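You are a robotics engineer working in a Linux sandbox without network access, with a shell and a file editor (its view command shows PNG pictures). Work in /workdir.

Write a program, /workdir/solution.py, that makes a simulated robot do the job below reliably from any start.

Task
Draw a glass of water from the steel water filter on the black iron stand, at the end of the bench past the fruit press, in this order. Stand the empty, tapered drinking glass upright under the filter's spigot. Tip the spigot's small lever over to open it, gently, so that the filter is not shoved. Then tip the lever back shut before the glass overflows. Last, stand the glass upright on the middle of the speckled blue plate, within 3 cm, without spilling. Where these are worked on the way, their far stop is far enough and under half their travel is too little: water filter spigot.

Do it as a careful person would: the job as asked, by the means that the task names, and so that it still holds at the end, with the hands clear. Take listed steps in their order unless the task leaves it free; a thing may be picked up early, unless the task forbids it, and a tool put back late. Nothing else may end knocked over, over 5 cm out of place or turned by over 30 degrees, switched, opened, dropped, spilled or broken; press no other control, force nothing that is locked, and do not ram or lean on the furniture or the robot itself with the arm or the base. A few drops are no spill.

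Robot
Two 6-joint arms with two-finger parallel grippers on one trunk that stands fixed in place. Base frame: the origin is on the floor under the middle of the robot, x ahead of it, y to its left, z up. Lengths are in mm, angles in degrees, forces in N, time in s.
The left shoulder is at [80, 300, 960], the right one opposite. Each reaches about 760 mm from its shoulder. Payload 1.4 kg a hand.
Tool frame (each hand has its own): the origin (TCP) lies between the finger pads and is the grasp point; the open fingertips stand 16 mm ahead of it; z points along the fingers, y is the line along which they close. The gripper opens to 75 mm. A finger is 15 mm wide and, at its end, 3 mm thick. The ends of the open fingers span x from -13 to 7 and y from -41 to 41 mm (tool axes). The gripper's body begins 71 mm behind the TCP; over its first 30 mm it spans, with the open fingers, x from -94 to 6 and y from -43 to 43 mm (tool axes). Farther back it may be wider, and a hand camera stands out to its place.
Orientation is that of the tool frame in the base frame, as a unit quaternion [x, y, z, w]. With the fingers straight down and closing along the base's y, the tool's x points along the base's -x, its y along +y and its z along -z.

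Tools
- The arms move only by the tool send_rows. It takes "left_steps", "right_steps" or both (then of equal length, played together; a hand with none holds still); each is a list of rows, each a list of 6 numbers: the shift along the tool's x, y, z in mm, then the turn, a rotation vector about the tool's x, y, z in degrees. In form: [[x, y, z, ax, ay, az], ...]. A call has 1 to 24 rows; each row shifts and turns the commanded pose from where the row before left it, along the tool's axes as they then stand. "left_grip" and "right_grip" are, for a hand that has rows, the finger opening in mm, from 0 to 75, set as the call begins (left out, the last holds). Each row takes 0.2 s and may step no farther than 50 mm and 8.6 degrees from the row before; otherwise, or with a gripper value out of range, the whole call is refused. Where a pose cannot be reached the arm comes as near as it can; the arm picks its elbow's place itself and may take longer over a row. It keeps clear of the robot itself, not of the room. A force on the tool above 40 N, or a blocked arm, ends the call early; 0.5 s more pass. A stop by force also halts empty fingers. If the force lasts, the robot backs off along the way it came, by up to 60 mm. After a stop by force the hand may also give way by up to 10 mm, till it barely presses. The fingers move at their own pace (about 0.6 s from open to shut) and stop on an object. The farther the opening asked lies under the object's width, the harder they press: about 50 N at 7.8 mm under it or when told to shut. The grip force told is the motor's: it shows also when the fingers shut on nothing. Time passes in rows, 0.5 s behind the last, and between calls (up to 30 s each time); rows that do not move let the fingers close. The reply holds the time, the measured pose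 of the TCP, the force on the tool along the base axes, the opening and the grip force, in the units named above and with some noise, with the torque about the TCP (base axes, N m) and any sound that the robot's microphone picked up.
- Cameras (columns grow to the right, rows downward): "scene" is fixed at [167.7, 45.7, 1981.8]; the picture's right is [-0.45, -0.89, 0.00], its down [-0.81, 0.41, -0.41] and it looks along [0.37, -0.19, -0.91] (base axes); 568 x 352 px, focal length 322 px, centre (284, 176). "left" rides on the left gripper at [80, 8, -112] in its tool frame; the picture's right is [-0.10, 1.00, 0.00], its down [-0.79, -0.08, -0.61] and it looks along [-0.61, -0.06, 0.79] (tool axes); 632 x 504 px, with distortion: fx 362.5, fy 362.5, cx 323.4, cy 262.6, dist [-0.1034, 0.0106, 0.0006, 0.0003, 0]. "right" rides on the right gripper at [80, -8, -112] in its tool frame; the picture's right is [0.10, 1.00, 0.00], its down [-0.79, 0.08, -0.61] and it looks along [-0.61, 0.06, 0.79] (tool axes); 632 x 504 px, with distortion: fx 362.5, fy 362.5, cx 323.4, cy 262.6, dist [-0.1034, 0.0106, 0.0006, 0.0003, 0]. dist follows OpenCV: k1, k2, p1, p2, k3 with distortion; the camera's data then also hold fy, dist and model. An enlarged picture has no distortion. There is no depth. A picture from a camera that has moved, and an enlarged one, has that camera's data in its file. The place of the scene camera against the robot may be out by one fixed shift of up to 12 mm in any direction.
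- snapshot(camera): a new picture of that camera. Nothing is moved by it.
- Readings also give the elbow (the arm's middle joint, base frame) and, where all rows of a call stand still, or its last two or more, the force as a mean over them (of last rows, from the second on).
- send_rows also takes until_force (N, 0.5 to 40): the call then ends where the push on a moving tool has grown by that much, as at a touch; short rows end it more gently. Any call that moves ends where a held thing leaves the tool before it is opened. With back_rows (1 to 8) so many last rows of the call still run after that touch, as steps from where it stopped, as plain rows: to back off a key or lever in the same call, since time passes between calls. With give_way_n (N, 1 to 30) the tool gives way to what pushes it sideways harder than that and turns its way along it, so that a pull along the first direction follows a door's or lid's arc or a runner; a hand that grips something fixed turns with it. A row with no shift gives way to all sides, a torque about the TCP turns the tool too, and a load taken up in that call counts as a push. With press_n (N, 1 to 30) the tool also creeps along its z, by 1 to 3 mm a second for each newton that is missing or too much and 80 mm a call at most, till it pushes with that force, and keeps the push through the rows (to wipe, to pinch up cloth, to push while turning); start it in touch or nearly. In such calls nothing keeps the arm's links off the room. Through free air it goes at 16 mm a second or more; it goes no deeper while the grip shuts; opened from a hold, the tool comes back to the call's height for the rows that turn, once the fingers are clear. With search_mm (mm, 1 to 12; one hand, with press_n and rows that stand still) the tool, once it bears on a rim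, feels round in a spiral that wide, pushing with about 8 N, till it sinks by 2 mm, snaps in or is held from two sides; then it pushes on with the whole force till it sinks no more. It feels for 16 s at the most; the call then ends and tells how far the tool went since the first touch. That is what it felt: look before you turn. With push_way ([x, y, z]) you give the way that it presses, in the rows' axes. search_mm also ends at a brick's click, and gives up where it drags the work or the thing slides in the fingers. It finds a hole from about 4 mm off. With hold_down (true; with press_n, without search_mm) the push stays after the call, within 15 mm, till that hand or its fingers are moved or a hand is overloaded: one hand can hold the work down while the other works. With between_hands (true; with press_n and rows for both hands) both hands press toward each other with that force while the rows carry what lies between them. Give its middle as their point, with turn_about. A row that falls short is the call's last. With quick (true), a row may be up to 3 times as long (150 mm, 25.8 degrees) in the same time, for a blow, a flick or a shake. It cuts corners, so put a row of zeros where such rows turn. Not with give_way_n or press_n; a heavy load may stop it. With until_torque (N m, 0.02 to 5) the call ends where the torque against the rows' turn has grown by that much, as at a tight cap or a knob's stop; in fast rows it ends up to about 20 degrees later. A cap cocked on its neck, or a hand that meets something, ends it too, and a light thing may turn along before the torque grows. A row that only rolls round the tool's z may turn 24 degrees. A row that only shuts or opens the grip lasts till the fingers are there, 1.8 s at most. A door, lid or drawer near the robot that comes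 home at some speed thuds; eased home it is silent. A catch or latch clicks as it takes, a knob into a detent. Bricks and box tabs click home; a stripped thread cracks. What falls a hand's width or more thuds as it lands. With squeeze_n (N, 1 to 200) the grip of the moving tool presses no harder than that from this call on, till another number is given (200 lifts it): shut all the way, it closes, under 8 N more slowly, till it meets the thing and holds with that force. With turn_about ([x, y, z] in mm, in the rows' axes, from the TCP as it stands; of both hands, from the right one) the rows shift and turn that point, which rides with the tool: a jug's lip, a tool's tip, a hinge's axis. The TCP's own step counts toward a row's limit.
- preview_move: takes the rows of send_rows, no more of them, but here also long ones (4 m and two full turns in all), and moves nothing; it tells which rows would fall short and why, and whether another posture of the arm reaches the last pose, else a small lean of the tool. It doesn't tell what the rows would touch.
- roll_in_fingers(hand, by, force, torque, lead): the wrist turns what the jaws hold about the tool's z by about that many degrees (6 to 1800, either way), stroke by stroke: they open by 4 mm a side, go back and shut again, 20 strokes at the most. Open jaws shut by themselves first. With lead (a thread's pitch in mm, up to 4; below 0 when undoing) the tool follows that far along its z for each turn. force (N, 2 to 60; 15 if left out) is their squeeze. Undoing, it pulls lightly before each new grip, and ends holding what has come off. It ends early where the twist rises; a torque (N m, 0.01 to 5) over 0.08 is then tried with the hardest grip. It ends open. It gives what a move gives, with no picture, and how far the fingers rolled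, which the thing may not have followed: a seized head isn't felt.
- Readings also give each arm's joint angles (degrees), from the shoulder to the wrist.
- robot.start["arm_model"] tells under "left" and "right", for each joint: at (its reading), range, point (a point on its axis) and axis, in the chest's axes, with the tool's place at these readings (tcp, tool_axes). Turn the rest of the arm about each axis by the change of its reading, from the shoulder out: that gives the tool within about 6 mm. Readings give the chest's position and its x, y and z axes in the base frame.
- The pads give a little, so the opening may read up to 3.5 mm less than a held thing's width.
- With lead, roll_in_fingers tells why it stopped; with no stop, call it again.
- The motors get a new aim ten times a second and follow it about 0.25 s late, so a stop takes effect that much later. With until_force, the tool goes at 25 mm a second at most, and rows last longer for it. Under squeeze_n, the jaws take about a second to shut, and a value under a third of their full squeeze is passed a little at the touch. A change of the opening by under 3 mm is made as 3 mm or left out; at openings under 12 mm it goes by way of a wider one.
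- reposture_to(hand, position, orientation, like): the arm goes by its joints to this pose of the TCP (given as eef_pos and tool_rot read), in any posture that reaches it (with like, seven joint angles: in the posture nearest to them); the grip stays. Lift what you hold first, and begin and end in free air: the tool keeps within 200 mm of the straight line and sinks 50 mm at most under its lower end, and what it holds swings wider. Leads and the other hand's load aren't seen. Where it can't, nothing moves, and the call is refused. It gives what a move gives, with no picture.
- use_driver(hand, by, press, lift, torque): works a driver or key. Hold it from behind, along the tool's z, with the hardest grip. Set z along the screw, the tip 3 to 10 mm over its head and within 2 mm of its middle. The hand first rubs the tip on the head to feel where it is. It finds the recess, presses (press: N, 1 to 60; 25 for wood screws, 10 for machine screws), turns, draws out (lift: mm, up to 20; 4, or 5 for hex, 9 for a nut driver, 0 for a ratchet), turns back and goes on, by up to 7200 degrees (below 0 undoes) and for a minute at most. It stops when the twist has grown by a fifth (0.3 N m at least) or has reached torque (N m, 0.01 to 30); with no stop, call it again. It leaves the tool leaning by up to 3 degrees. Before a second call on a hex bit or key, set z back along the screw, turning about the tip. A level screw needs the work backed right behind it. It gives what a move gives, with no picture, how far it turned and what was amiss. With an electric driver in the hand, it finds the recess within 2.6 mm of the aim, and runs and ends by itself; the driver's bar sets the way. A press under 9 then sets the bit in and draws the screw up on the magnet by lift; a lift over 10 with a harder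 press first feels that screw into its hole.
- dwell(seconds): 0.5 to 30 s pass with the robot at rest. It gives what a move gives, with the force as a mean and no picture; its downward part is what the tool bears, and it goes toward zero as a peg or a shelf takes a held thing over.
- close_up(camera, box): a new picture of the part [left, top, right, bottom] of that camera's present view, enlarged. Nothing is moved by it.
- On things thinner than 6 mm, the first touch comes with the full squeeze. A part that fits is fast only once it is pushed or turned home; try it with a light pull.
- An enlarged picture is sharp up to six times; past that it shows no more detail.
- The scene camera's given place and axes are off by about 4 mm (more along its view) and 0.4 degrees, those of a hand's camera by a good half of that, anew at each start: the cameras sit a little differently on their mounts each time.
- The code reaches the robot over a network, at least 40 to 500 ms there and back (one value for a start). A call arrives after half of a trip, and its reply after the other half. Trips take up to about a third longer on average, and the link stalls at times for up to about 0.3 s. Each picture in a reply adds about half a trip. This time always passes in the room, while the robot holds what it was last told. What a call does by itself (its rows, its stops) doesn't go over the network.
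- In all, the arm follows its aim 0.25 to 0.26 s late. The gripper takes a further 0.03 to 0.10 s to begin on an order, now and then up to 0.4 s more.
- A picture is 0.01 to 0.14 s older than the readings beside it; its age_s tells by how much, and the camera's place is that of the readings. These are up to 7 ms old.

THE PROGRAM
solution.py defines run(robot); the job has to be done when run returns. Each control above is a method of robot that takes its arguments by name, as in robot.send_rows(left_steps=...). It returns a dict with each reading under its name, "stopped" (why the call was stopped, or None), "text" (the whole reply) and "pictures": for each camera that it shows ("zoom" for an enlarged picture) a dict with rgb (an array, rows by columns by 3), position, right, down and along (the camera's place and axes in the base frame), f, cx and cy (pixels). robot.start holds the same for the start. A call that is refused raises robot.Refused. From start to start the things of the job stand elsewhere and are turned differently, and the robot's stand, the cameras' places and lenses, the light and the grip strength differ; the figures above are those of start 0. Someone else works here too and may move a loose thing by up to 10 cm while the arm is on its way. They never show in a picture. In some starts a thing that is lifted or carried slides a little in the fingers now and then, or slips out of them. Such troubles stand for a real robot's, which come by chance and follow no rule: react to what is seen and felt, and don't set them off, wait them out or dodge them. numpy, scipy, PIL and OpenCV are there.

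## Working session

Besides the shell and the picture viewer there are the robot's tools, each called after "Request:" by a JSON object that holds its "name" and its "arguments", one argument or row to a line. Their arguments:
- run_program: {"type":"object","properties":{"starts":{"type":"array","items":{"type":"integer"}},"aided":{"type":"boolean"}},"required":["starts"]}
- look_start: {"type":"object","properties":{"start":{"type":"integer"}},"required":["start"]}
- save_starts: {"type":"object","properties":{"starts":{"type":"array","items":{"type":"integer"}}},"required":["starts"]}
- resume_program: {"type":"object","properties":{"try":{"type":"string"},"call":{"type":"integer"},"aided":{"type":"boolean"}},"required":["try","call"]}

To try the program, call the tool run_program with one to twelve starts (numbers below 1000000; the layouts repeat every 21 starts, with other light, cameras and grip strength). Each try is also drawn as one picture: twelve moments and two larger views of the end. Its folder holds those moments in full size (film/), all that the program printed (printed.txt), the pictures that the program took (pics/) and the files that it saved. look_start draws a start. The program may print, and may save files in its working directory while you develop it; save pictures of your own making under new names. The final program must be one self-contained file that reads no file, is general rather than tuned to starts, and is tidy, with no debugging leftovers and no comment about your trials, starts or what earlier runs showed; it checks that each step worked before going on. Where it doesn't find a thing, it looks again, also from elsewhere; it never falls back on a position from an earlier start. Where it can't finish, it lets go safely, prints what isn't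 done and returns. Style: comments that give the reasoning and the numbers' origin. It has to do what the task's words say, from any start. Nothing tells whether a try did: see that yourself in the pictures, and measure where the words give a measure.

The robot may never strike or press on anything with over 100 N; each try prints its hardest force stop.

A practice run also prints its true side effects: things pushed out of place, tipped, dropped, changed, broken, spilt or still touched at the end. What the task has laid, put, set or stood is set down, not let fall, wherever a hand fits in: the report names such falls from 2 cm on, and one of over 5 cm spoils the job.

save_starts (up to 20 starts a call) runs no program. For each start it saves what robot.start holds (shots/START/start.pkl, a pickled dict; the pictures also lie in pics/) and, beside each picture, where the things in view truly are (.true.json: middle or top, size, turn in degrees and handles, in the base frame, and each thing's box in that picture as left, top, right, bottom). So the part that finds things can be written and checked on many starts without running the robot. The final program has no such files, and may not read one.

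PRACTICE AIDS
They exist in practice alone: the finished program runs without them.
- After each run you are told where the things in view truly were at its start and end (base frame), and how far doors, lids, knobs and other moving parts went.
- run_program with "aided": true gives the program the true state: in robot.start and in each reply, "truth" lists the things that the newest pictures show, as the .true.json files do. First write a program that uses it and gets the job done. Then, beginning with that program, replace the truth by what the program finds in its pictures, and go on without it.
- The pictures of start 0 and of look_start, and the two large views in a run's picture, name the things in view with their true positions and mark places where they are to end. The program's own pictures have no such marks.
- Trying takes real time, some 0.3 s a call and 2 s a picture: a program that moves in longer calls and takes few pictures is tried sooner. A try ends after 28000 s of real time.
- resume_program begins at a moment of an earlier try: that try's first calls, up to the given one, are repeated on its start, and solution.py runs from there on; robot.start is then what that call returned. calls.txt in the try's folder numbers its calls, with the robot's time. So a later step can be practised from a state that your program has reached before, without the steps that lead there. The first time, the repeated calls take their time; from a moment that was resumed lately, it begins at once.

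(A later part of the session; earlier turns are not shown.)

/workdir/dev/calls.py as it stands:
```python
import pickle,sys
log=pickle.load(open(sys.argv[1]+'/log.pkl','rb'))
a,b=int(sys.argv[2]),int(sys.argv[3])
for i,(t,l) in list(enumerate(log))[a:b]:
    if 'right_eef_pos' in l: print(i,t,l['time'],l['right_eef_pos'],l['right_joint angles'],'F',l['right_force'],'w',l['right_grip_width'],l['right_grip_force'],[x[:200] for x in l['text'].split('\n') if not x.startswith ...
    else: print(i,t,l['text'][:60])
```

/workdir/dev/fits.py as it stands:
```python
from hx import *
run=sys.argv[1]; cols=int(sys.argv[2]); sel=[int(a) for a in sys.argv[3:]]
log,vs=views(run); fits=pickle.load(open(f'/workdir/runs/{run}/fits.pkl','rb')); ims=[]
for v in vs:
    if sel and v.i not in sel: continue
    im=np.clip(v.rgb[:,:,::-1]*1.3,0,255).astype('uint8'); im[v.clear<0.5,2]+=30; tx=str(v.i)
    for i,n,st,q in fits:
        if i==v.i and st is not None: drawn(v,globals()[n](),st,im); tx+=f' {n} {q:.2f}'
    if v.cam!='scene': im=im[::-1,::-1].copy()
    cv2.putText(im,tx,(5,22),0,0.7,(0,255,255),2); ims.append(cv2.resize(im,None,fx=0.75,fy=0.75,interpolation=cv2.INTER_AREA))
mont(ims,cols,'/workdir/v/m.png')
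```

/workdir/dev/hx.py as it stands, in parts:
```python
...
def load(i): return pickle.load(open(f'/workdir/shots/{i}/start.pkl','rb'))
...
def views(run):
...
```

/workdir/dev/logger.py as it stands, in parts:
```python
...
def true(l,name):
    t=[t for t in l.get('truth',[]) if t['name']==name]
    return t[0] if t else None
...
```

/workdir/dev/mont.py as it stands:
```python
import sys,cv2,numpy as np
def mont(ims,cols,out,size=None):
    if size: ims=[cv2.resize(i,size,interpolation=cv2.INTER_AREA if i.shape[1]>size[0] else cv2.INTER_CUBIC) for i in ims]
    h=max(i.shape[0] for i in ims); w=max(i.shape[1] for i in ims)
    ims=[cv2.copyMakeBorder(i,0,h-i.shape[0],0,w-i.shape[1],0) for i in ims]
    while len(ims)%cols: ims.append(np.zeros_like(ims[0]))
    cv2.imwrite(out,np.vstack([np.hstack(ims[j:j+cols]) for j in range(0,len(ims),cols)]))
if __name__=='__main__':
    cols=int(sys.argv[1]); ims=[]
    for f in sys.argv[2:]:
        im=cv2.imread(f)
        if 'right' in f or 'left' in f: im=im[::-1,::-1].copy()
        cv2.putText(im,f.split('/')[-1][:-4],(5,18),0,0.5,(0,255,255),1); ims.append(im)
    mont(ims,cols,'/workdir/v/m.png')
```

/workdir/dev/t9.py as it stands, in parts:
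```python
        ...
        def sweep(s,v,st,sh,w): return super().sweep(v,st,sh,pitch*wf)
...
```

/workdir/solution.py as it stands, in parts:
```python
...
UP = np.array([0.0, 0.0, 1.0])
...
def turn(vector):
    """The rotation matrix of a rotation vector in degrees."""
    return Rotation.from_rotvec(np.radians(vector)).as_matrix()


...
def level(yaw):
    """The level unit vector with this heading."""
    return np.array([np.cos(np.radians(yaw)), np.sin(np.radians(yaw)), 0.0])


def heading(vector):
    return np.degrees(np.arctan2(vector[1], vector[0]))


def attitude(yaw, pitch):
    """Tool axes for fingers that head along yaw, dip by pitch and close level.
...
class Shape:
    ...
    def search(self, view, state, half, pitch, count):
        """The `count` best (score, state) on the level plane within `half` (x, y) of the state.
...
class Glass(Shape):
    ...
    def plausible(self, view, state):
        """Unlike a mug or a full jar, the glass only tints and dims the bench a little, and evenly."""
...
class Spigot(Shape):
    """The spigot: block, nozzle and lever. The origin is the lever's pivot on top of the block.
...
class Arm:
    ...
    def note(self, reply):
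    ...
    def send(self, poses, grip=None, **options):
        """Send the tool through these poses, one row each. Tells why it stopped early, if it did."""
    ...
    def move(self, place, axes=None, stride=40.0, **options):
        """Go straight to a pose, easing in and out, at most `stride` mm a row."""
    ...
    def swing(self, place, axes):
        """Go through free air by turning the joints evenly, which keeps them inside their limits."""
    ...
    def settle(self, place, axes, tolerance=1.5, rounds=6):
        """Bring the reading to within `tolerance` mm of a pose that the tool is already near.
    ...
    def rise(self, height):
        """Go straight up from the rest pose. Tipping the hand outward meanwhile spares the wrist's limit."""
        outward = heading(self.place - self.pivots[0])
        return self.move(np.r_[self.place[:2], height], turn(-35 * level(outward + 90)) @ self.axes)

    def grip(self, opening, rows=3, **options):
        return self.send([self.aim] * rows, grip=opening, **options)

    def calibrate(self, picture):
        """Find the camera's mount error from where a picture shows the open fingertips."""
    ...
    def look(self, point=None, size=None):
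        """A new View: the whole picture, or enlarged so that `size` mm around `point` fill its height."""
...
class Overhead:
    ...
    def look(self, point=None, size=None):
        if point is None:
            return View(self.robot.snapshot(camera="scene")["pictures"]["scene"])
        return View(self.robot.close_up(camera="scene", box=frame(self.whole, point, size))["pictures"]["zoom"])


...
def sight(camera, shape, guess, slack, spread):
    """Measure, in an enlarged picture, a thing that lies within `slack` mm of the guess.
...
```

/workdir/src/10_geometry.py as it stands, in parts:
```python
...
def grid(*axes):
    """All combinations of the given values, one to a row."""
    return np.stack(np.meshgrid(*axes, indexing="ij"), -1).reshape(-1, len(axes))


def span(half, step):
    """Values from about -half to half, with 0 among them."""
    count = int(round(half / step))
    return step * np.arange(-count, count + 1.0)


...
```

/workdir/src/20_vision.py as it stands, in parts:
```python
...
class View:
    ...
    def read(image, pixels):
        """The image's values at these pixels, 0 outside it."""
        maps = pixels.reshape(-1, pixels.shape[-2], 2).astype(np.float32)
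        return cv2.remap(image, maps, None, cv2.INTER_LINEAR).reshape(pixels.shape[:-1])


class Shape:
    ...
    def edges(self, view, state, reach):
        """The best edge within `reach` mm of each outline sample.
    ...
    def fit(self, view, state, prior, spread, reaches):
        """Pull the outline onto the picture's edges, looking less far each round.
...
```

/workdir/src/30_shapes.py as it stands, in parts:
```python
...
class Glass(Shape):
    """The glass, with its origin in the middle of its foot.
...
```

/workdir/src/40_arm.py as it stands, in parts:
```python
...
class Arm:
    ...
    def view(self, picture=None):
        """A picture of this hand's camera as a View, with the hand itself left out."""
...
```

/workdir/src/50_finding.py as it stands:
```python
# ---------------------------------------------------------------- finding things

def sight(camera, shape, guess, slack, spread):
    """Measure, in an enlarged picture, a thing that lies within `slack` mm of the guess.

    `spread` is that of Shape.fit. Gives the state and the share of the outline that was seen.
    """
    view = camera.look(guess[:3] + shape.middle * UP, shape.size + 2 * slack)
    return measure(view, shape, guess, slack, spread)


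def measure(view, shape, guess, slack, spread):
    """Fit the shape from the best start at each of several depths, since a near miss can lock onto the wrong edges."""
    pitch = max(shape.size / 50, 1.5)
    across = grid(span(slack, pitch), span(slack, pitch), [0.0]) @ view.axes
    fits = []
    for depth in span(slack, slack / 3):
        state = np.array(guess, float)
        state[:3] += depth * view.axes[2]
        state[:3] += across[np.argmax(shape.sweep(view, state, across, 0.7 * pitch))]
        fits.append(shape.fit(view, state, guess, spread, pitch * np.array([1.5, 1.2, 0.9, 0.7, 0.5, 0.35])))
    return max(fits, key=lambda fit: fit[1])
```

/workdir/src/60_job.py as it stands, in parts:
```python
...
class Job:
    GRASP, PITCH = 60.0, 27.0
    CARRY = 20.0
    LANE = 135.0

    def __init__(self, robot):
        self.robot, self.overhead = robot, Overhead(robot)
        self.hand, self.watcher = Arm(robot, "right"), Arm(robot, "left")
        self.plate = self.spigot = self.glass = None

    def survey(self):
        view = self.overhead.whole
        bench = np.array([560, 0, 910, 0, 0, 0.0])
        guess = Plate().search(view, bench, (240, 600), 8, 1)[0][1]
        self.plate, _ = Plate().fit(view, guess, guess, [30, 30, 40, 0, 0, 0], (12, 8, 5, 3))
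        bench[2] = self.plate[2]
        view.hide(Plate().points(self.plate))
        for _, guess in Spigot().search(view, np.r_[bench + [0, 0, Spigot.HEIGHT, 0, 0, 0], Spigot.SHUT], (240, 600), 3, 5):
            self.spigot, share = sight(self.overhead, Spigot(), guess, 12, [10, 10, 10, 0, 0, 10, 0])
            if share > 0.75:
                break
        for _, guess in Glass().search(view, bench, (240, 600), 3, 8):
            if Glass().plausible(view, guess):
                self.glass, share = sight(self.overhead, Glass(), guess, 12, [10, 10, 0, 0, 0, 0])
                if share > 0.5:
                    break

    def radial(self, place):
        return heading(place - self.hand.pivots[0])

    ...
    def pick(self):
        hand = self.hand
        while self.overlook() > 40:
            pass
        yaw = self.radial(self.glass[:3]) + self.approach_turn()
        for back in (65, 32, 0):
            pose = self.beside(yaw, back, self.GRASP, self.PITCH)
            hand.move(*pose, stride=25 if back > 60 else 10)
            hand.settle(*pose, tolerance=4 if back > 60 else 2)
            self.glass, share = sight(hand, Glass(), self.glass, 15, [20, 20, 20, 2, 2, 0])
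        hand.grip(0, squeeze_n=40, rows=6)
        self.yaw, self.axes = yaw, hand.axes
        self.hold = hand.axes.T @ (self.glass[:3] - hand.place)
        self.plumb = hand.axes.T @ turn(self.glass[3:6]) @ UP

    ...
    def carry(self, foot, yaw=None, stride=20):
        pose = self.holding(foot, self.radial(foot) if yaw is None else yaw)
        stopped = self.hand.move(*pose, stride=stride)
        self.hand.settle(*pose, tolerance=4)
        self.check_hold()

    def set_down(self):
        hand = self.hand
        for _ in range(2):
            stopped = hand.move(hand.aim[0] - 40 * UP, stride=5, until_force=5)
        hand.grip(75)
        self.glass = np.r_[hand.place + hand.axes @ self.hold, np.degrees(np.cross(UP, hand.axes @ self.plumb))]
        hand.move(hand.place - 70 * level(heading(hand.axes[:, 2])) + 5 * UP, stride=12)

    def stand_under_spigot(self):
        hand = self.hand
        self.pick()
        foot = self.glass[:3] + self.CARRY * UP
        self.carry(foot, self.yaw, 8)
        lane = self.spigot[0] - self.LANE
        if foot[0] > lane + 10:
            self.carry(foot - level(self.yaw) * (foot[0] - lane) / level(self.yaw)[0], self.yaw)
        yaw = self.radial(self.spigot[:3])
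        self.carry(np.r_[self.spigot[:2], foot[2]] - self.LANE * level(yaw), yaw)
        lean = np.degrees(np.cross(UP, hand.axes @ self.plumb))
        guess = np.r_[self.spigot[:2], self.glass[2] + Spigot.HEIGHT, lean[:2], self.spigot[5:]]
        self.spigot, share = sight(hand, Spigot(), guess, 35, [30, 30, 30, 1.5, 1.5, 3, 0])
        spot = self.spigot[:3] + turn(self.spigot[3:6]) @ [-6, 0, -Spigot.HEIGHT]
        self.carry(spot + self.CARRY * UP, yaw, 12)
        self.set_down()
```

View /workdir/v/m.png

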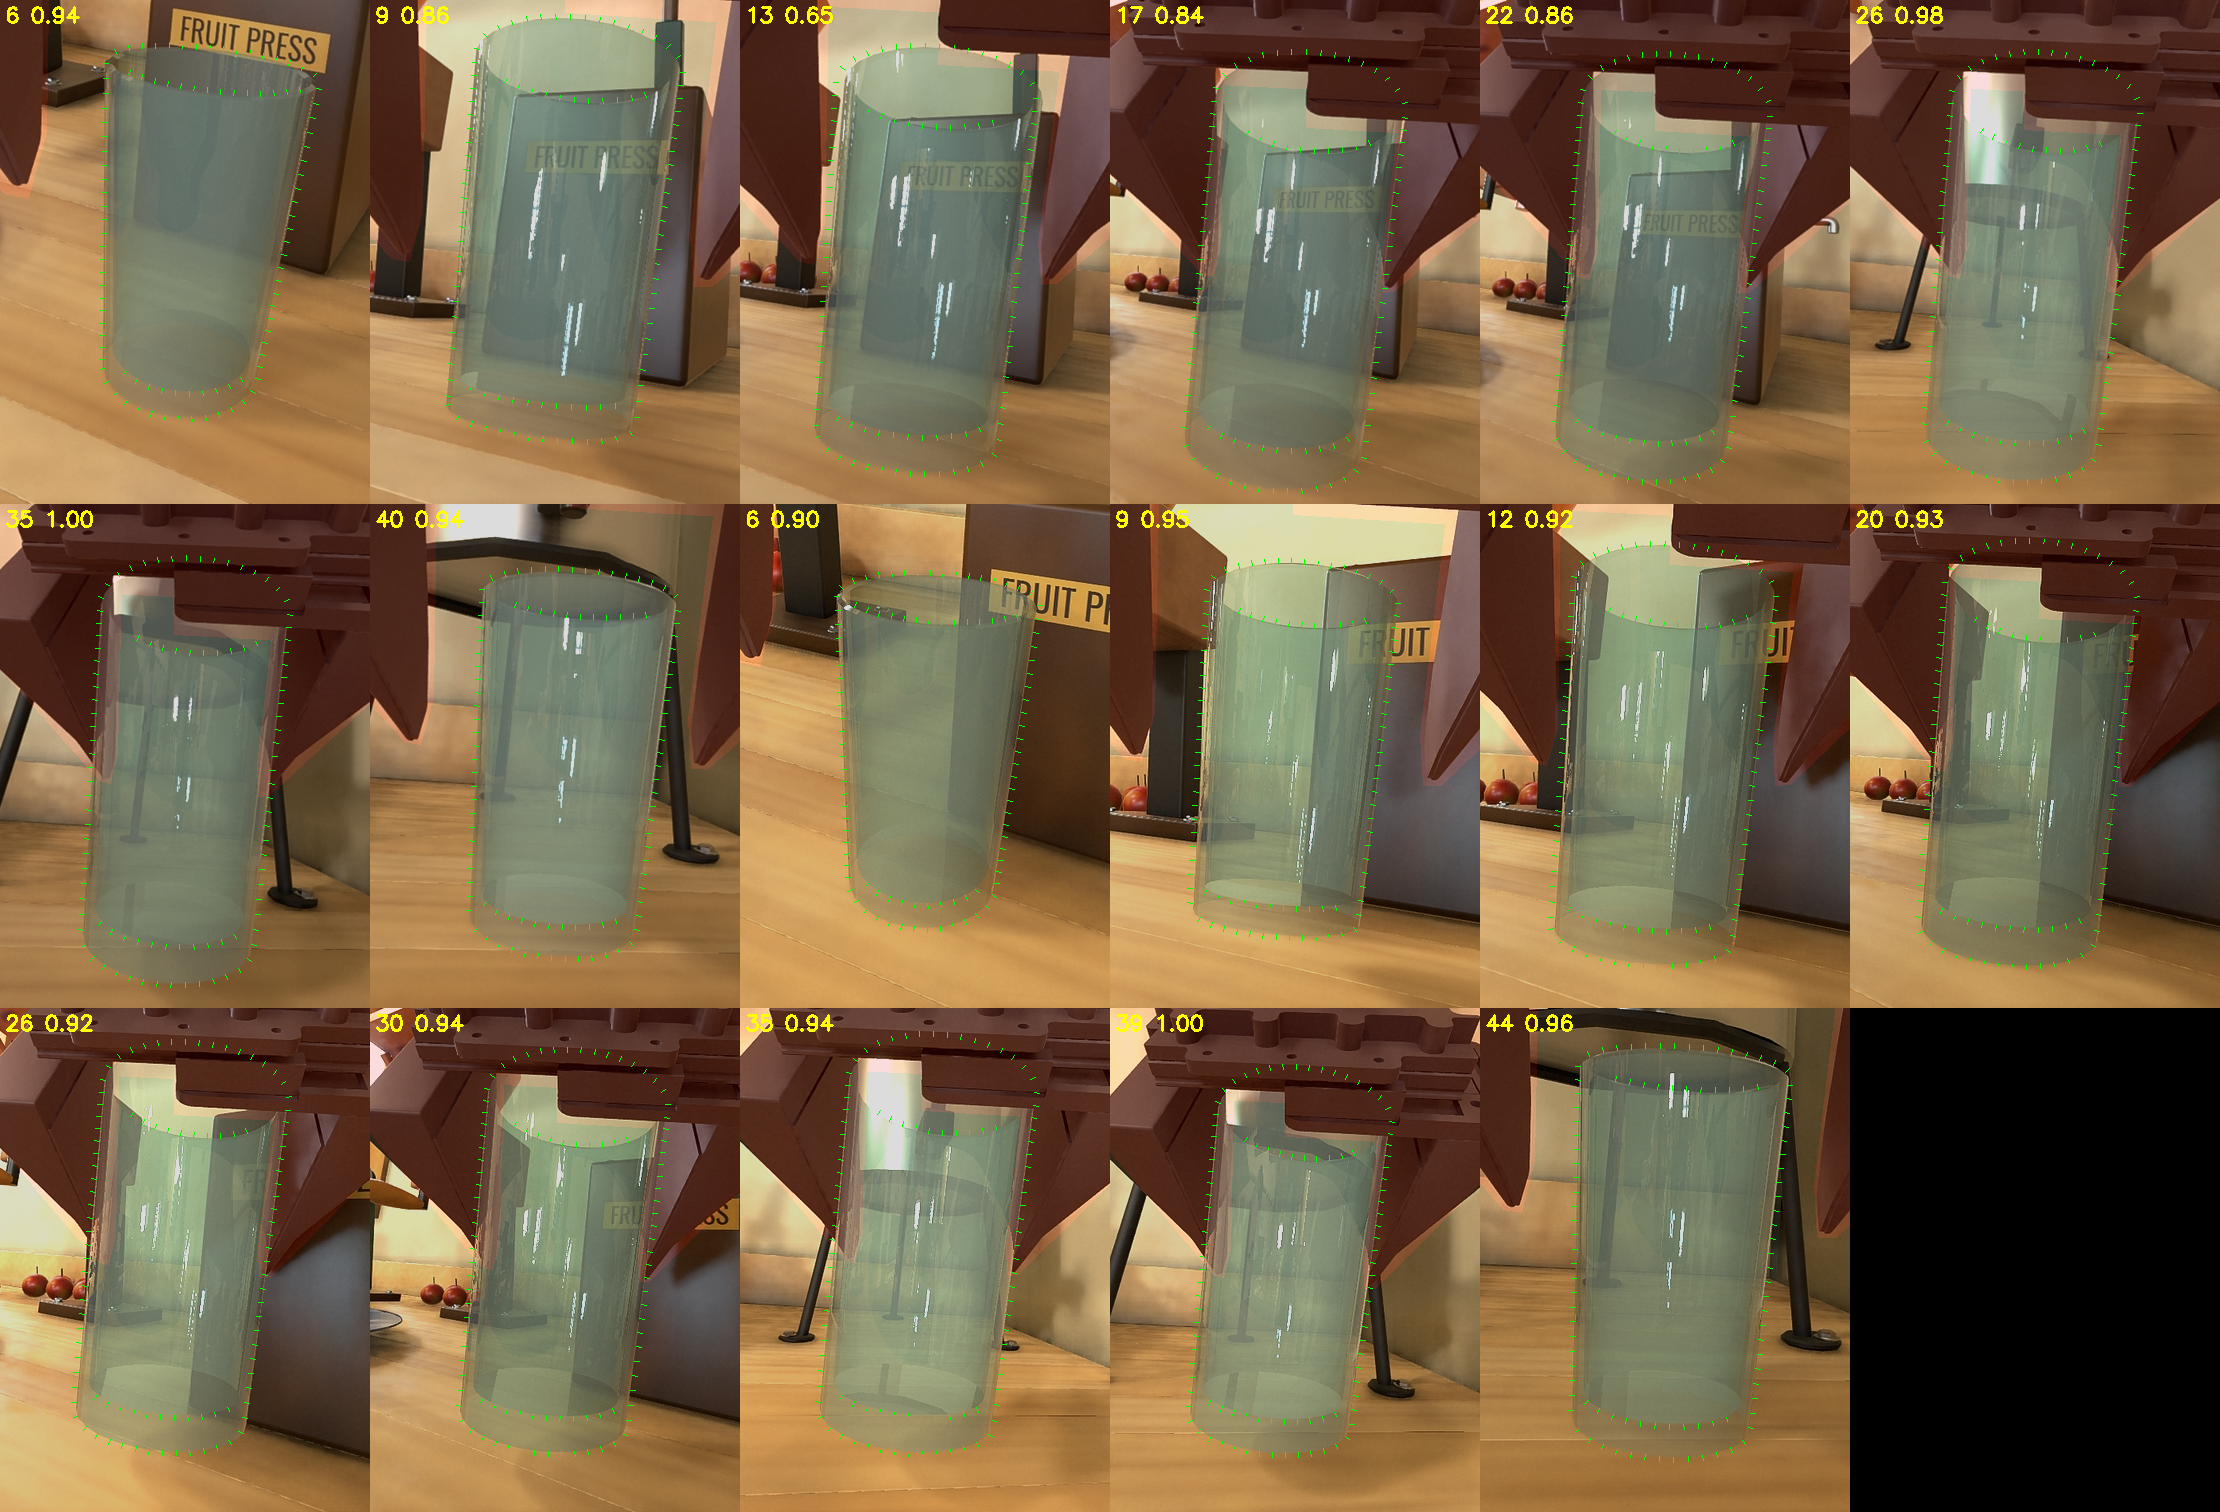

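```bash
cd /workdir; python - <<'E'
p='src/50_finding.py'; s=open(p).read()
a=s.index("def measure(")
s=s[:a]+'''def measure(view, shape, guess, slack, spread):
    """Fit the shape from several starts at each of several depths, since a near miss can lock onto the wrong edges."""
    pitch = max(shape.size / 70, 1.5)
    across = grid(span(slack, pitch), span(slack, pitch), [0.0]) @ view.axes
    reaches, fits = pitch * np.array([2, 1.6, 1.2, 0.9, 0.7, 0.5]), []
    for depth in span(slack, slack / 3):
        state = np.array(guess, float)
        state[:3] += depth * view.axes[2]
        scores = shape.sweep(view, state, across, pitch)
        for _ in range(2):
            shift = across[np.argmax(scores)]
            scores[np.linalg.norm(across - shift, axis=1) < 1.5 * pitch] = -1
            fits.append(shape.fit(view, np.r_[state[:3] + shift, state[3:]], guess, spread, reaches))
    return max(fits, key=lambda fit: fit[1])


'''
open(p,'w').write(s)
E
cd dev; cat > t14.py <<'E'
from hx import *
import time
rng=np.random.default_rng(0)
for run in sys.argv[1:]:
  log,vs=views(run)
  for v in vs:
        if v.cam=='right' and log[v.i][1]['call']=='close_up' and v.tag[0] in 'gc':
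            t=[x for x in log[v.i][1]['truth'] if x['name']=='drinking glass']
            if not t or v.focal[0]>900: continue
            t=t[0]; G=np.r_[t['centre'][:2],t['foot_top_z'][0]]; t0=time.time()
            F=[measure(v,Glass(),np.r_[G,0,0,0]+np.r_[rng.uniform(-6,6,3),rng.uniform(-1,3,2),0],18,[20,20,20,3,3,0]) for k in range(6)]
            S=np.array([f[0] for f in F]); q=np.array([f[1] for f in F])
            print(run,v.i,np.median(S[:,:3],0)-G,np.abs(S-np.median(S,0)).max(0)[:5],f'{q.min():.2f} {q.max():.2f}',round((time.time()-t0)/6,2))
E
python t14.py 010_start0 010_start9 009_start3 009_start17 009_start30 009_start34
```

```text
010_start0 6 [-1.  -0.9 -3. ] [0. 0. 0. 0. 0.] 0.95 0.95 0.4
010_start0 9 [ 1.6  3.2 -4. ] [0. 0. 0. 0. 0.] 0.87 0.89 0.4
010_start0 13 [ 0.6  4.1 -3.1] [7.4 1.7 5.3 1.2 1.9] 0.75 0.85 0.45
010_start0 17 [-0.5  4.2 -2.3] [0.1 0.  0.  0.  0. ] 0.84 0.84 0.44
010_start0 22 [-0.5  4.8 -1.1] [0. 0. 0. 0. 0.] 0.87 0.87 0.43
010_start0 26 [ 3.2  5.1 -0.5] [0. 0. 0. 0. 0.] 0.98 0.98 0.43
010_start0 35 [3.9 3.5 1. ] [0. 0. 0. 0. 0.] 1.00 1.00 0.45
010_start0 40 [ 2.6  4.6 -2.4] [0. 0. 0. 0. 0.] 0.94 0.95 0.41
010_start9 6 [-0.2 -4.  -6.2] [0. 0. 0. 0. 0.] 0.90 0.90 0.44
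010_start9 9 [ 4.2 -0.6 -7.5] [0. 0. 0. 0. 0.] 0.95 0.95 0.41
010_start9 12 [ 4.8 -0.6 -6.6] [0. 0. 0. 0. 0.] 0.92 0.92 0.41
010_start9 20 [ 3.4 -0.2 -4.5] [0. 0. 0. 0. 0.] 0.91 0.91 0.42
010_start9 26 [ 3.  -2.4 -2.1] [1.1 2.1 0.4 0.9 0.5] 0.92 0.92 0.41
010_start9 30 [ 3.4 -2.1 -3.9] [0. 0. 0. 0. 0.] 0.94 0.94 0.4
010_start9 35 [ 1.3  2.5 -4.4] [0. 0. 0. 0. 0.] 0.94 0.94 0.42
010_start9 39 [ 2.6  5.8 -3.1] [0. 0. 0. 0. 0.] 1.00 1.00 0.4
010_start9 44 [ 0.1  0.1 -7.1] [0. 0. 0. 0. 0.] 0.96 0.96 0.42
009_start3 8 [  0.9   2.9 -12.2] [0.1 0.  0.  0.  0.1] 0.92 0.93 0.4
009_start3 12 [ 2.2  1.7 -9.8] [0.4 0.1 0.  0.1 0.2] 0.95 0.97 0.39
009_start17 13 [ 1.2 -3.4 -8.3] [0. 0. 0. 0. 0.] 0.88 0.88 0.42
009_start17 19 [ 2.  -0.1 -8.9] [0. 0. 0. 0. 0.] 0.89 0.90 0.44
009_start30 10 [ 2.7 -0.6 -8.5] [0.2 2.3 0.1 1.  0.3] 0.81 0.83 0.43
009_start30 14 [ 3.4  0.4 -6.8] [0. 0. 0. 0. 0.] 0.87 0.89 0.45
009_start34 11 [1.7 3.  2.7] [0. 0. 0. 0. 0.] 0.96 0.96 0.43
009_start34 14 [2.4 0.5 1.9] [0. 0. 0. 0. 0.] 0.92 0.92 0.45
```

```bash
cd /workdir; python - <<'E'
p='src/60_job.py'; s=open(p).read()
s=s.replace("GRASP, PITCH = 60.0, 27.0","GRASP, PITCH = 66.0, 25.0")
a=s.index("        for _, guess in Glass().search(view, bench"); b=s.index("    def radial")
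s=s[:a]+'''        for _, guess in Glass().search(view, bench, (240, 600), 3, 8):
            if Glass().plausible(view, guess):
                self.glass = guess
                break

'''+s[b:]
s=s.replace("for back in (65, 32, 0):","for back in (65, 34, 4):")
a=s.index("    def set_down")
s=s[:a]+'''    def set_down(self):
        hand = self.hand
        hand.move(hand.place - (self.CARRY + 25) * UP, stride=6)
        hand.send([(hand.place - 5 * UP, hand.axes)] * 2)
        hand.grip(75)
        self.glass = np.r_[hand.place + hand.axes @ self.hold, np.degrees(np.cross(UP, hand.axes @ self.plumb))]
        hand.move(hand.place - 70 * level(heading(hand.axes[:, 2])) + 10 * UP, stride=12)

    def view_spigot(self):
        hand = self.hand
        yaw = self.radial(self.spigot[:3])
        hand.swing(self.spigot[:3] - 115 * level(yaw) - 5 * UP, attitude(yaw, self.PITCH))
        self.spigot, share = sight(hand, Spigot(), self.spigot, 36, [30, 30, 30, 3, 3, 3, 0])

    def stand_under_spigot(self):
        hand = self.hand
        self.view_spigot()
        self.pick()
        foot = self.glass[:3] + self.CARRY * UP
        self.carry(foot, self.yaw, 8)
        lane = self.spigot[0] - self.LANE
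        if foot[0] > lane + 10:
            self.carry(foot - level(self.yaw) * (foot[0] - lane) / level(self.yaw)[0], self.yaw)
        yaw = self.radial(self.spigot[:3])
        spot = self.spigot[:3] + turn(self.spigot[3:6]) @ [-11, 0, -Spigot.HEIGHT]
        self.carry(spot + self.CARRY * UP - self.LANE * level(yaw), yaw)
        self.carry(spot + self.CARRY * UP, yaw, 12)
        self.set_down()

'''
open(p,'w').write(s)
E
cat > dev/e7.py <<'E'
def run(robot):
    job=Job(robot); R,L=job.hand,job.watcher; R.calibrate(robot.start['pictures']['right'])
    job.survey(); R.rise(1090); job.stand_under_spigot()
    sight(R,Glass(),job.glass,15,[20,20,20,2,2,0])
    S=job.spigot
    L.rise(1090); L.swing(np.array([S[0]-300,20,1130.]),attitude(-58,35)); R.note(L.reply)
    def pose(S,back,h,p=10):
        T=turn(S[3:6]); return S[:3]+T@[-back,0,h],T@attitude(0,p)
    R.move(*pose(S,110,15),stride=25)
    for back in (55,13):
        if back<20: R.grip(30)
        R.move(*pose(S,back,15),stride=10); R.settle(*pose(S,back,15),tolerance=1.2)
        if back>20: S,q=sight(R,Spigot(),S,12,[10,10,10,2,2,2,0])
    R.look(S[:3],90); L.look(S[:3]-UP*80,260)
    def st(tag):
        l=R.reply; t=true(l,'water filter spigot'); f=true(l,'water filter')
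        print(tag,R.time,R.place-S[:3],'aim',R.aim[0]-S[:3],'F',R.force,'w',R.opening,l['right_grip_force'],t and (t['now'],t['pivot']),[x[:160] for x in l['text'].split('\n') if not x.startswith(('left_','right_','time','chest','right joints','left joints'))])
    st('at'); R.grip(0,squeeze_n=8,rows=8); st('pinched')
    robot.tag='lv'; L.look(S[:3]-UP*80,260); robot.tag=''
    for k in range(7):
        R.send([(R.aim[0]+[3,0,0],R.aim[1])]*2); st('push')
    robot.tag='lv'
    for k in range(3): L.look(S[:3]-UP*80,260); R.send([R.aim]*2); st('wait')
    robot.tag=''
    for k in range(9):
        R.send([(R.aim[0]-[3,0,0],R.aim[1])]*2); st('pull')
    robot.tag='lv'; L.look(S[:3]-UP*80,260); R.grip(40); st('open'); R.move(*pose(S,110,25)); L.look(S[:3]-UP*80,260); L.look(); job.overhead.look(S[:3]-UP*100,300)
E
cat src/[1-9]*.py dev/e7.py dev/logger.py > solution.py
```

```text
(no output)
```

Request:
{"name": "run_program", "arguments": {
  "starts": [0],
  "aided": true
}}

```text
start 0: the program ran to its end; ended at 115 s after 84 calls; force stops 0; side effects: none; picture: runs/011_start0/film.png
truly, at the start (base frame, mm): drinking glass middle [553.0, -144.0, 968.0], turned -28.0 degrees; spot under the filter spigot top [685.0, -450.0, 910.0], turned -90.0 degrees; dinner plate middle [520.0, 86.0, 921.0], turned 23.0 degrees; coffee bean jar middle [500.0, 341.0, 960.0], turned 90.0 degrees; mug middle [471.0, 531.0, 954.0], turned 180.0 degrees; mug middle [610.0, 460.0, 954.0], turned 90.0 degrees; fifth bench cabinet drawer middle [644.0, -230.0, 755.0], slid to 0.0 (shut 0.0, open 410.0); fourth bench cabinet top drawer middle [644.0, 510.0, 755.0], slid to 0.0 (shut 0.0, open 410.0); dent corn jar middle [500.0, 671.0, 960.0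], turned 90.0 degrees; coffee mill crank middle [675.0, 150.0, 1073.0], turned to 0.0 degrees (shut 0.0, open 360.0)
truly, at the end (base frame, mm): drinking glass middle [695.0, -451.0, 968.0], turned -55.0 degrees; spot under the filter spigot top [685.0, -450.0, 910.0], turned -90.0 degrees; water filter spigot middle [692.0, -450.0, 1116.0], turned to -0.0 degrees (shut 0.0, open 50.0); dinner plate middle [520.0, 86.0, 921.0], turned 23.0 degrees; water filter middle [806.0, -450.0, 1154.0], turned -90.0 degrees; top tank of the filter middle [831.0, -450.0, 1296.0], turned -90.0 degrees; coffee mill crank middle [675.0, 150.0, 1073.0], turned to 0.0 degrees (shut 0.0, open 360.0); coffee bean jar middle [500.0, 341.0, 960.0], turned 90.0 degrees; fruit press lever middle [801.0, -120.0, 1276.0], turned to 0.0 degrees (shut 0.0, open 75.0); fifth bench cabinet drawer middle [644.0, -230.0, 755.0], slid to 0.0 (shut 0.0, open 410.0)
truly, parts that move: fifth bench cabinet drawer slides from 0 (shut) to 410 (open) mm: 0 at the start, 0 to 0 on the way, 0 at the end; fourth bench cabinet top drawer slides from 0 (shut) to 410 (open) mm: 0 at the start, 0 to 0 on the way, 0 at the end; coffee mill crank turns from 0 (shut) to 360 (open) degrees: 0 at the start, 0 to 0 on the way, 0 at the end; water filter spigot turns from 0 (shut) to 50 (open) degrees: -0 at the start, -0 to 13.2 on the way, -0 at the end; baseboard heater thermostat dial turns from 0 (shut) to 240 (open) degrees: 0 at the start, 0 to 0 on the way, 0 at the end; fruit press lever turns from 0 (shut) to 75 (open) degrees: 0 at the start, 0 to 0 on the way, 0 at the end; grain mill crank turns from 0 (shut) to 360 (open) degrees: 0 at the start, 0 to 0 on the way, 0 at the end
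0, [695.0, -450.0, 1106.0]) []
pinched 88.1 [-12.6  -1.5  16.2] aim [-14.4  -3.5  18.7] F [ 6.8 -2.1  1.1] w 11.7 19.5 (-0.0, [695.0, -450.0, 1106.0]) []
push 89.5 [-11.9  -1.3  15.7] aim [-11.4  -3.5  18.7] F [-10.1   2.5   0.3] w 11.7 19.5 (0.0, [695.0, -450.0, 1106.0]) []
push 90.6 [-11.9  -2.   15.9] aim [-8.4 -3.5 18.7] F [-9.2  3.   0.1] w 11.7 19.6 (0.7, [695.0, -450.0, 1106.0]) []
push 91.7 [-11.4  -0.6  15.9] aim [-5.4 -3.5 18.7] F [-10.5   2.9  -0.2] w 11.7 19.2 (1.3, [695.0, -450.0, 1106.0]) []
push 92.8 [-11.   -0.3  15.9] aim [-2.4 -3.5 18.7] F [-12.2   2.2   1.3] w 11.7 19.6 (2.1, [695.0, -450.0, 1106.0]) []
push 93.9 [-10.6  -0.4  16. ] aim [ 0.6 -3.5 18.7] F [-13.6   2.9   0. ] w 12.1 19.8 (2.6, [695.0, -450.0, 1106.0]) []
push 95.0 [-7.3 -1.2 16.3] aim [ 3.6 -3.5 18.7] F [-14.4   3.6   0.4] w 12.1 19.8 (5.6, [697.0, -451.0, 1107.0]) []
push 96.1 [-5.1 -1.1 16.7] aim [ 6.6 -3.5 18.7] F [-13.5   3.1  -0.9] w 11.7 19.7 (10.5, [698.0, -451.0, 1106.0]) []
wait 97.5 [-5.1 -1.1 16.7] aim [ 6.6 -3.5 18.7] F [-13.6   2.7  -0.3] w 11.7 19.4 (10.6, [698.0, -451.0, 1106.0]) []
wait 99.0 [-4.7 -1.2 16.8] aim [ 6.6 -3.5 18.7] F [-14.    3.4  -0.4] w 11.7 18.8 (11.6, [698.0, -451.0, 1106.0]) []
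wait 100.4 [-4.7 -1.2 16.8] aim [ 6.6 -3.5 18.7] F [-14.8   3.1  -0.7] w 11.7 19.5 (11.7, [698.0, -451.0, 1106.0]) []
pull 101.5 [-4.5 -1.3 16.8] aim [ 3.6 -3.5 18.7] F [-1.  -1.8  2.9] w 11.7 19.2 (13.2, [698.0, -451.0, 1106.0]) []
pull 102.6 [-4.8 -1.5 16.9] aim [ 0.6 -3.5 18.7] F [ 3.1 -1.7  3.5] w 11.7 19.5 (12.7, [698.0, -451.0, 1106.0]) []
pull 103.7 [-5.  -1.6 16.9] aim [-2.4 -3.5 18.7] F [ 2.8 -1.7  3.3] w 11.7 19.0 (12.2, [698.0, -451.0, 1106.0]) []
pull 104.8 [-5.3 -1.3 16.7] aim [-5.4 -3.5 18.7] F [-2.6  0.   0.1] w 11.7 19.5 (11.4, [698.0, -451.0, 1106.0]) []
pull 105.9 [-5.8 -1.7 17.3] aim [-8.4 -3.5 18.7] F [13.1 -4.2  3.6] w 11.7 19.1 (10.7, [698.0, -451.0, 1106.0]) []
pull 107.0 [-6.2 -2.6 17. ] aim [-11.4  -3.5  18.7] F [10.  -2.7  1.7] w 11.7 18.8 (9.8, [698.0, -451.0, 1106.0]) []
pull 108.1 [-7.5 -3.6 17.1] aim [-14.4  -3.5  18.7] F [10.6 -3.4  1.4] w 11.7 19.0 (7.1, [698.0, -451.0, 1106.0]) []
pull 109.7 [-9.4 -3.8 16.5] aim [-17.4  -3.5  18.7] F [10.5 -2.4  0.9] w 12.1 9.7 (-0.0, [697.0, -451.0, 1106.0]) []
pull 110.8 [-11.1  -3.2  16.9] aim [-20.4  -3.5  18.7] F [12.8 -3.6  1.4] w 12.1 9.5 (-0.0, [696.0, -450.0, 1106.0]) []
open 112.6 [-14.8  -2.3  16.6] aim [-20.4  -3.5  18.7] F [ 8.1 -1.8  1. ] w 39.8 0.0 (-0.0, [696.0, -450.0, 1106.0]) []
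```

```bash
cd /workdir; head -20 runs/011_start0/printed.txt | cut -c1-200; python dev/calls.py runs/011_start0 28 62 | cut -c1-150; cd dev; python fits.py 011_start0 4 5 $(python - <<'E'
import pickle
log=pickle.load(open('/workdir/runs/011_start0/log.pkl','rb'))
print(*[i for i,(t,l) in enumerate(log) if l.get('pictures') and i>38])
E
)
```

```text
  [1] scene Spigot [ 703.2 -471.6 1086.3    0.     0.    -0.2  -25. ] q 0.88 true [ 695. -450. 1106.] -0.0 err [  8.2 -21.6 -19.7]
  [4] right Spigot [ 703.1 -456.8 1104.     3.6   -0.1   -2.   -25. ] q 0.97 true [ 695. -450. 1106.] -0.0 err [ 8.1 -6.8 -2. ]
  [7] right Glass [ 551.9 -144.2  907.4    2.5    2.     0. ] q 0.93 true [ 553. -144.  910.] 0 err [-1.1 -0.2 -2.6]
  [10] right Glass [ 554.4 -140.7  905.8    3.6    1.6    0. ] q 0.89 true [ 553. -144.  910.] 0 err [ 1.4  3.3 -4.2]
  [16] right Glass [ 554.2 -139.9  906.7    3.7    1.5    0. ] q 0.83 true [ 553. -144.  910.] 0 err [ 1.2  4.1 -3.3]
  [19] right Glass [ 552.8 -136.5  907.3    4.5    2.2    0. ] q 0.87 true [ 553. -144.  910.] 0 err [-0.2  7.5 -2.7]
  [24] right Glass [ 552.9 -136.6  927.9    5.6    2.    -0. ] q 0.87 true [ 552. -145.  928.] 2 err [ 0.9  8.4 -0.1]
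  [30] right Glass [ 560.1 -412.2  930.4    5.6   -0.3    0. ] q 0.90 true [ 556. -420.  930.] 2 err [4.1 7.8 0.4]
  [33] right Glass [ 691.3 -443.   925.1    6.1    0.6   -0. ] q 0.96 true [ 689. -452.  924.] 3 err [2.3 9.  1.1]
  [38] right Glass [ 698.3 -447.5  907.4    3.8   -0.5    0. ] q 0.99 true [ 695. -451.  910.] 0 err [ 3.3  3.5 -2.6]
  [44] right Spigot [ 703.3 -446.7 1104.4    3.9    0.8   -0.9  -25. ] q 1.00 true [ 695. -450. 1106.] -0.0 err [ 8.3  3.3 -1.6]
at 83.9 [-12.5  -1.9  17.1] aim [-14.4  -3.5  18.7] F [ 6.9 -2.3  2.3] w 30.0 0.0 (-0.0, [695.0, -450.0, 1106.0]) []
pinched 88.1 [-12.6  -1.5  16.2] aim [-14.4  -3.5  18.7] F [ 6.8 -2.1  1.1] w 11.7 19.5 (-0.0, [695.0, -450.0, 1106.0]) []
push 89.5 [-11.9  -1.3  15.7] aim [-11.4  -3.5  18.7] F [-10.1   2.5   0.3] w 11.7 19.5 (0.0, [695.0, -450.0, 1106.0]) []
push 90.6 [-11.9  -2.   15.9] aim [-8.4 -3.5 18.7] F [-9.2  3.   0.1] w 11.7 19.6 (0.7, [695.0, -450.0, 1106.0]) []
push 91.7 [-11.4  -0.6  15.9] aim [-5.4 -3.5 18.7] F [-10.5   2.9  -0.2] w 11.7 19.2 (1.3, [695.0, -450.0, 1106.0]) []
push 92.8 [-11.   -0.3  15.9] aim [-2.4 -3.5 18.7] F [-12.2   2.2   1.3] w 11.7 19.6 (2.1, [695.0, -450.0, 1106.0]) []
push 93.9 [-10.6  -0.4  16. ] aim [ 0.6 -3.5 18.7] F [-13.6   2.9   0. ] w 12.1 19.8 (2.6, [695.0, -450.0, 1106.0]) []
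push 95.0 [-7.3 -1.2 16.3] aim [ 3.6 -3.5 18.7] F [-14.4   3.6   0.4] w 12.1 19.8 (5.6, [697.0, -451.0, 1107.0]) []
push 96.1 [-5.1 -1.1 16.7] aim [ 6.6 -3.5 18.7] F [-13.5   3.1  -0.9] w 11.7 19.7 (10.5, [698.0, -451.0, 1106.0]) []
28 send_rows 42.3 [552.6, -419.1, 984.0] [-14.6, 12.2, 0.0, 111.7, -7.0, 87.7, 3.3] F [-0.6, 0.0, -4.2] w 66.3 38.6 []
29 send_rows 43.4 [557.8, -419.1, 995.1] [-14.4, 11.9, 0.0, 110.5, -7.2, 87.8, 3.1] F [4.8, -0.9, -2.5] w 66.3 38.6 []
30 close_up 0.92 times; it has an f, cx and cy of its own
31 send_rows 48.4 [686.5, -448.7, 986.7] [-14.2, 42.5, 0.0, 65.8, 8.7, 87.7, 3.4] F [-7.4, 2.5, -3.7] w 66.3 38.0 []
32 send_rows 49.5 [690.2, -450.1, 989.5] [-14.1, 43.2, 0.0, 64.3, 8.9, 88.1, 3.5] F [-5.8, 1.6, -3.7] w 66.3 37.8 []
33 close_up 0.89 times; it has an f, cx and cy of its own
34 send_rows 53.9 [700.1, -452.1, 973.0] [-14.0, 43.3, 0.0, 73.1, -6.4, 88.2, 3.5] F [3.7, -1.3, 3.6] w 65.1 34.0 []
35 send_rows 55.0 [700.5, -452.5, 974.3] [-14.1, 43.3, 0.0, 73.2, -6.8, 88.1, 3.6] F [5.3, -1.6, 0.5] w 65.1 33.4 []
36 send_rows 56.5 [700.8, -452.3, 974.5] [-14.1, 43.3, 0.0, 73.1, -6.8, 88.1, 3.7] F [-2.8, 1.1, 0.2] w 74.9 0.1 []
37 send_rows 59.2 [637.5, -438.0, 985.5] [-14.2, 28.2, 0.0, 95.3, -13.8, 88.1, 3.7] F [4.7, -1.5, 0.1] w 74.9 0.1 []
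38 close_up 1.43 times; it has an f, cx and cy of its own
39 send_rows 62.5 [637.4, -438.0, 985.4] [-14.2, 28.2, 0.0, 95.3, -13.8, 88.1, 3.7] F [5.3, -0.9, -0.2] w 74.9 0.0 []
40 send_rows 65.8 [637.3, -438.0, 985.4] [-14.2, 28.1, 0.0, 95.3, -13.8, 88.1, 3.7] F [4.9, -1.0, -0.3] w 74.9 0.0 []
41 send_rows 68.5 [595.9, -452.0, 1116.6] [-21.8, 13.9, 0.0, 93.8, -7.8, 70.0, 0.6] F [1.5, -0.4, -0.9] w 74.9 0.1 []
42 send_rows 71.0 [645.6, -456.8, 1132.4] [-20.1, 24.3, 0.0, 77.7, -3.9, 71.4, 0.7] F [-8.6, 2.1, -4.0] w 74.9 0.1 []
43 send_rows 72.2 [648.5, -455.0, 1118.2] [-19.6, 25.7, 0.0, 76.5, -1.4, 72.2, 0.8] F [-5.5, 0.7, -1.4] w 74.9 0.1 []
44 close_up 2.49 times; it has an f, cx and cy of its own
45 send_rows 75.2 [648.6, -455.2, 1119.0] [-19.6, 25.7, 0.0, 76.3, -1.2, 72.2, 0.8] F [-4.4, 1.6, -2.1] w 30.0 0.1 []
46 send_rows 77.3 [686.3, -449.8, 1133.2] [-17.9, 35.0, 0.0, 59.7, 5.2, 72.6, 0.8] F [-6.7, 1.6, -1.8] w 30.0 0.1 []
47 send_rows 78.4 [690.9, -446.1, 1120.3] [-17.4, 36.2, 0.0, 59.7, 5.1, 73.1, 1.0] F [-5.7, 1.2, -2.1] w 30.0 0.1 []
48 send_rows 79.5 [691.6, -449.2, 1119.3] [-17.7, 36.8, 0.0, 58.5, 6.1, 73.0, 0.9] F [-6.5, 1.8, -3.0] w 30.0 0.0 []
49 send_rows 80.6 [691.8, -448.0, 1119.9] [-17.5, 36.5, 0.0, 59.4, 4.9, 73.0, 0.9] F [5.8, -2.2, 2.1] w 30.0 0.0 []
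50 send_rows 81.7 [690.7, -446.9, 1121.6] [-17.5, 36.3, 0.0, 59.2, 5.6, 73.0, 0.9] F [0.1, 0.2, -2.8] w 30.0 0.0 []
51 send_rows 82.8 [690.8, -446.2, 1122.0] [-17.4, 36.4, 0.0, 58.8, 6.1, 73.0, 1.1] F [-6.7, 2.0, -2.8] w 30.0 0.0 []
52 send_rows 83.9 [690.8, -448.6, 1121.5] [-17.6, 36.1, 0.0, 59.7, 4.9, 73.2, 1.0] F [6.9, -2.3, 2.3] w 30.0 0.0 []
53 close_up 1.94 times; it has an f, cx and cy of its own
54 close_up 3.59 times; it has an f, cx and cy of its own
55 send_rows 88.1 [690.7, -448.2, 1120.6] [-17.6, 36.1, 0.0, 60.0, 4.7, 73.3, 1.0] F [6.8, -2.1, 1.1] w 11.7 19.5 []
56 lv 3.59 times; it has an f, cx and cy of its own
57 send_rows 89.5 [691.4, -448.0, 1120.1] [-17.5, 36.2, 0.0, 59.8, 4.8, 73.3, 1.0] F [-10.1, 2.5, 0.3] w 11.7 19.5 []
58 send_rows 90.6 [691.4, -448.7, 1120.3] [-17.6, 36.8, 0.0, 58.2, 6.6, 73.1, 0.9] F [-9.2, 3.0, 0.1] w 11.7 19.6 []
59 send_rows 91.7 [691.9, -447.3, 1120.3] [-17.4, 37.3, 0.0, 56.8, 8.1, 73.2, 0.9] F [-10.5, 2.9, -0.2] w 11.7 19.2 []
60 send_rows 92.8 [692.3, -447.0, 1120.3] [-17.4, 38.0, 0.0, 54.9, 10.0, 73.1, 0.8] F [-12.2, 2.2, 1.3] w 11.7 19.6 []
61 send_rows 93.9 [692.7, -447.1, 1120.4] [-17.4, 38.5, 0.0, 53.6, 11.4, 73.1, 0.7] F [-13.6, 2.9, 0.0] w 12.1 19.8 []
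```

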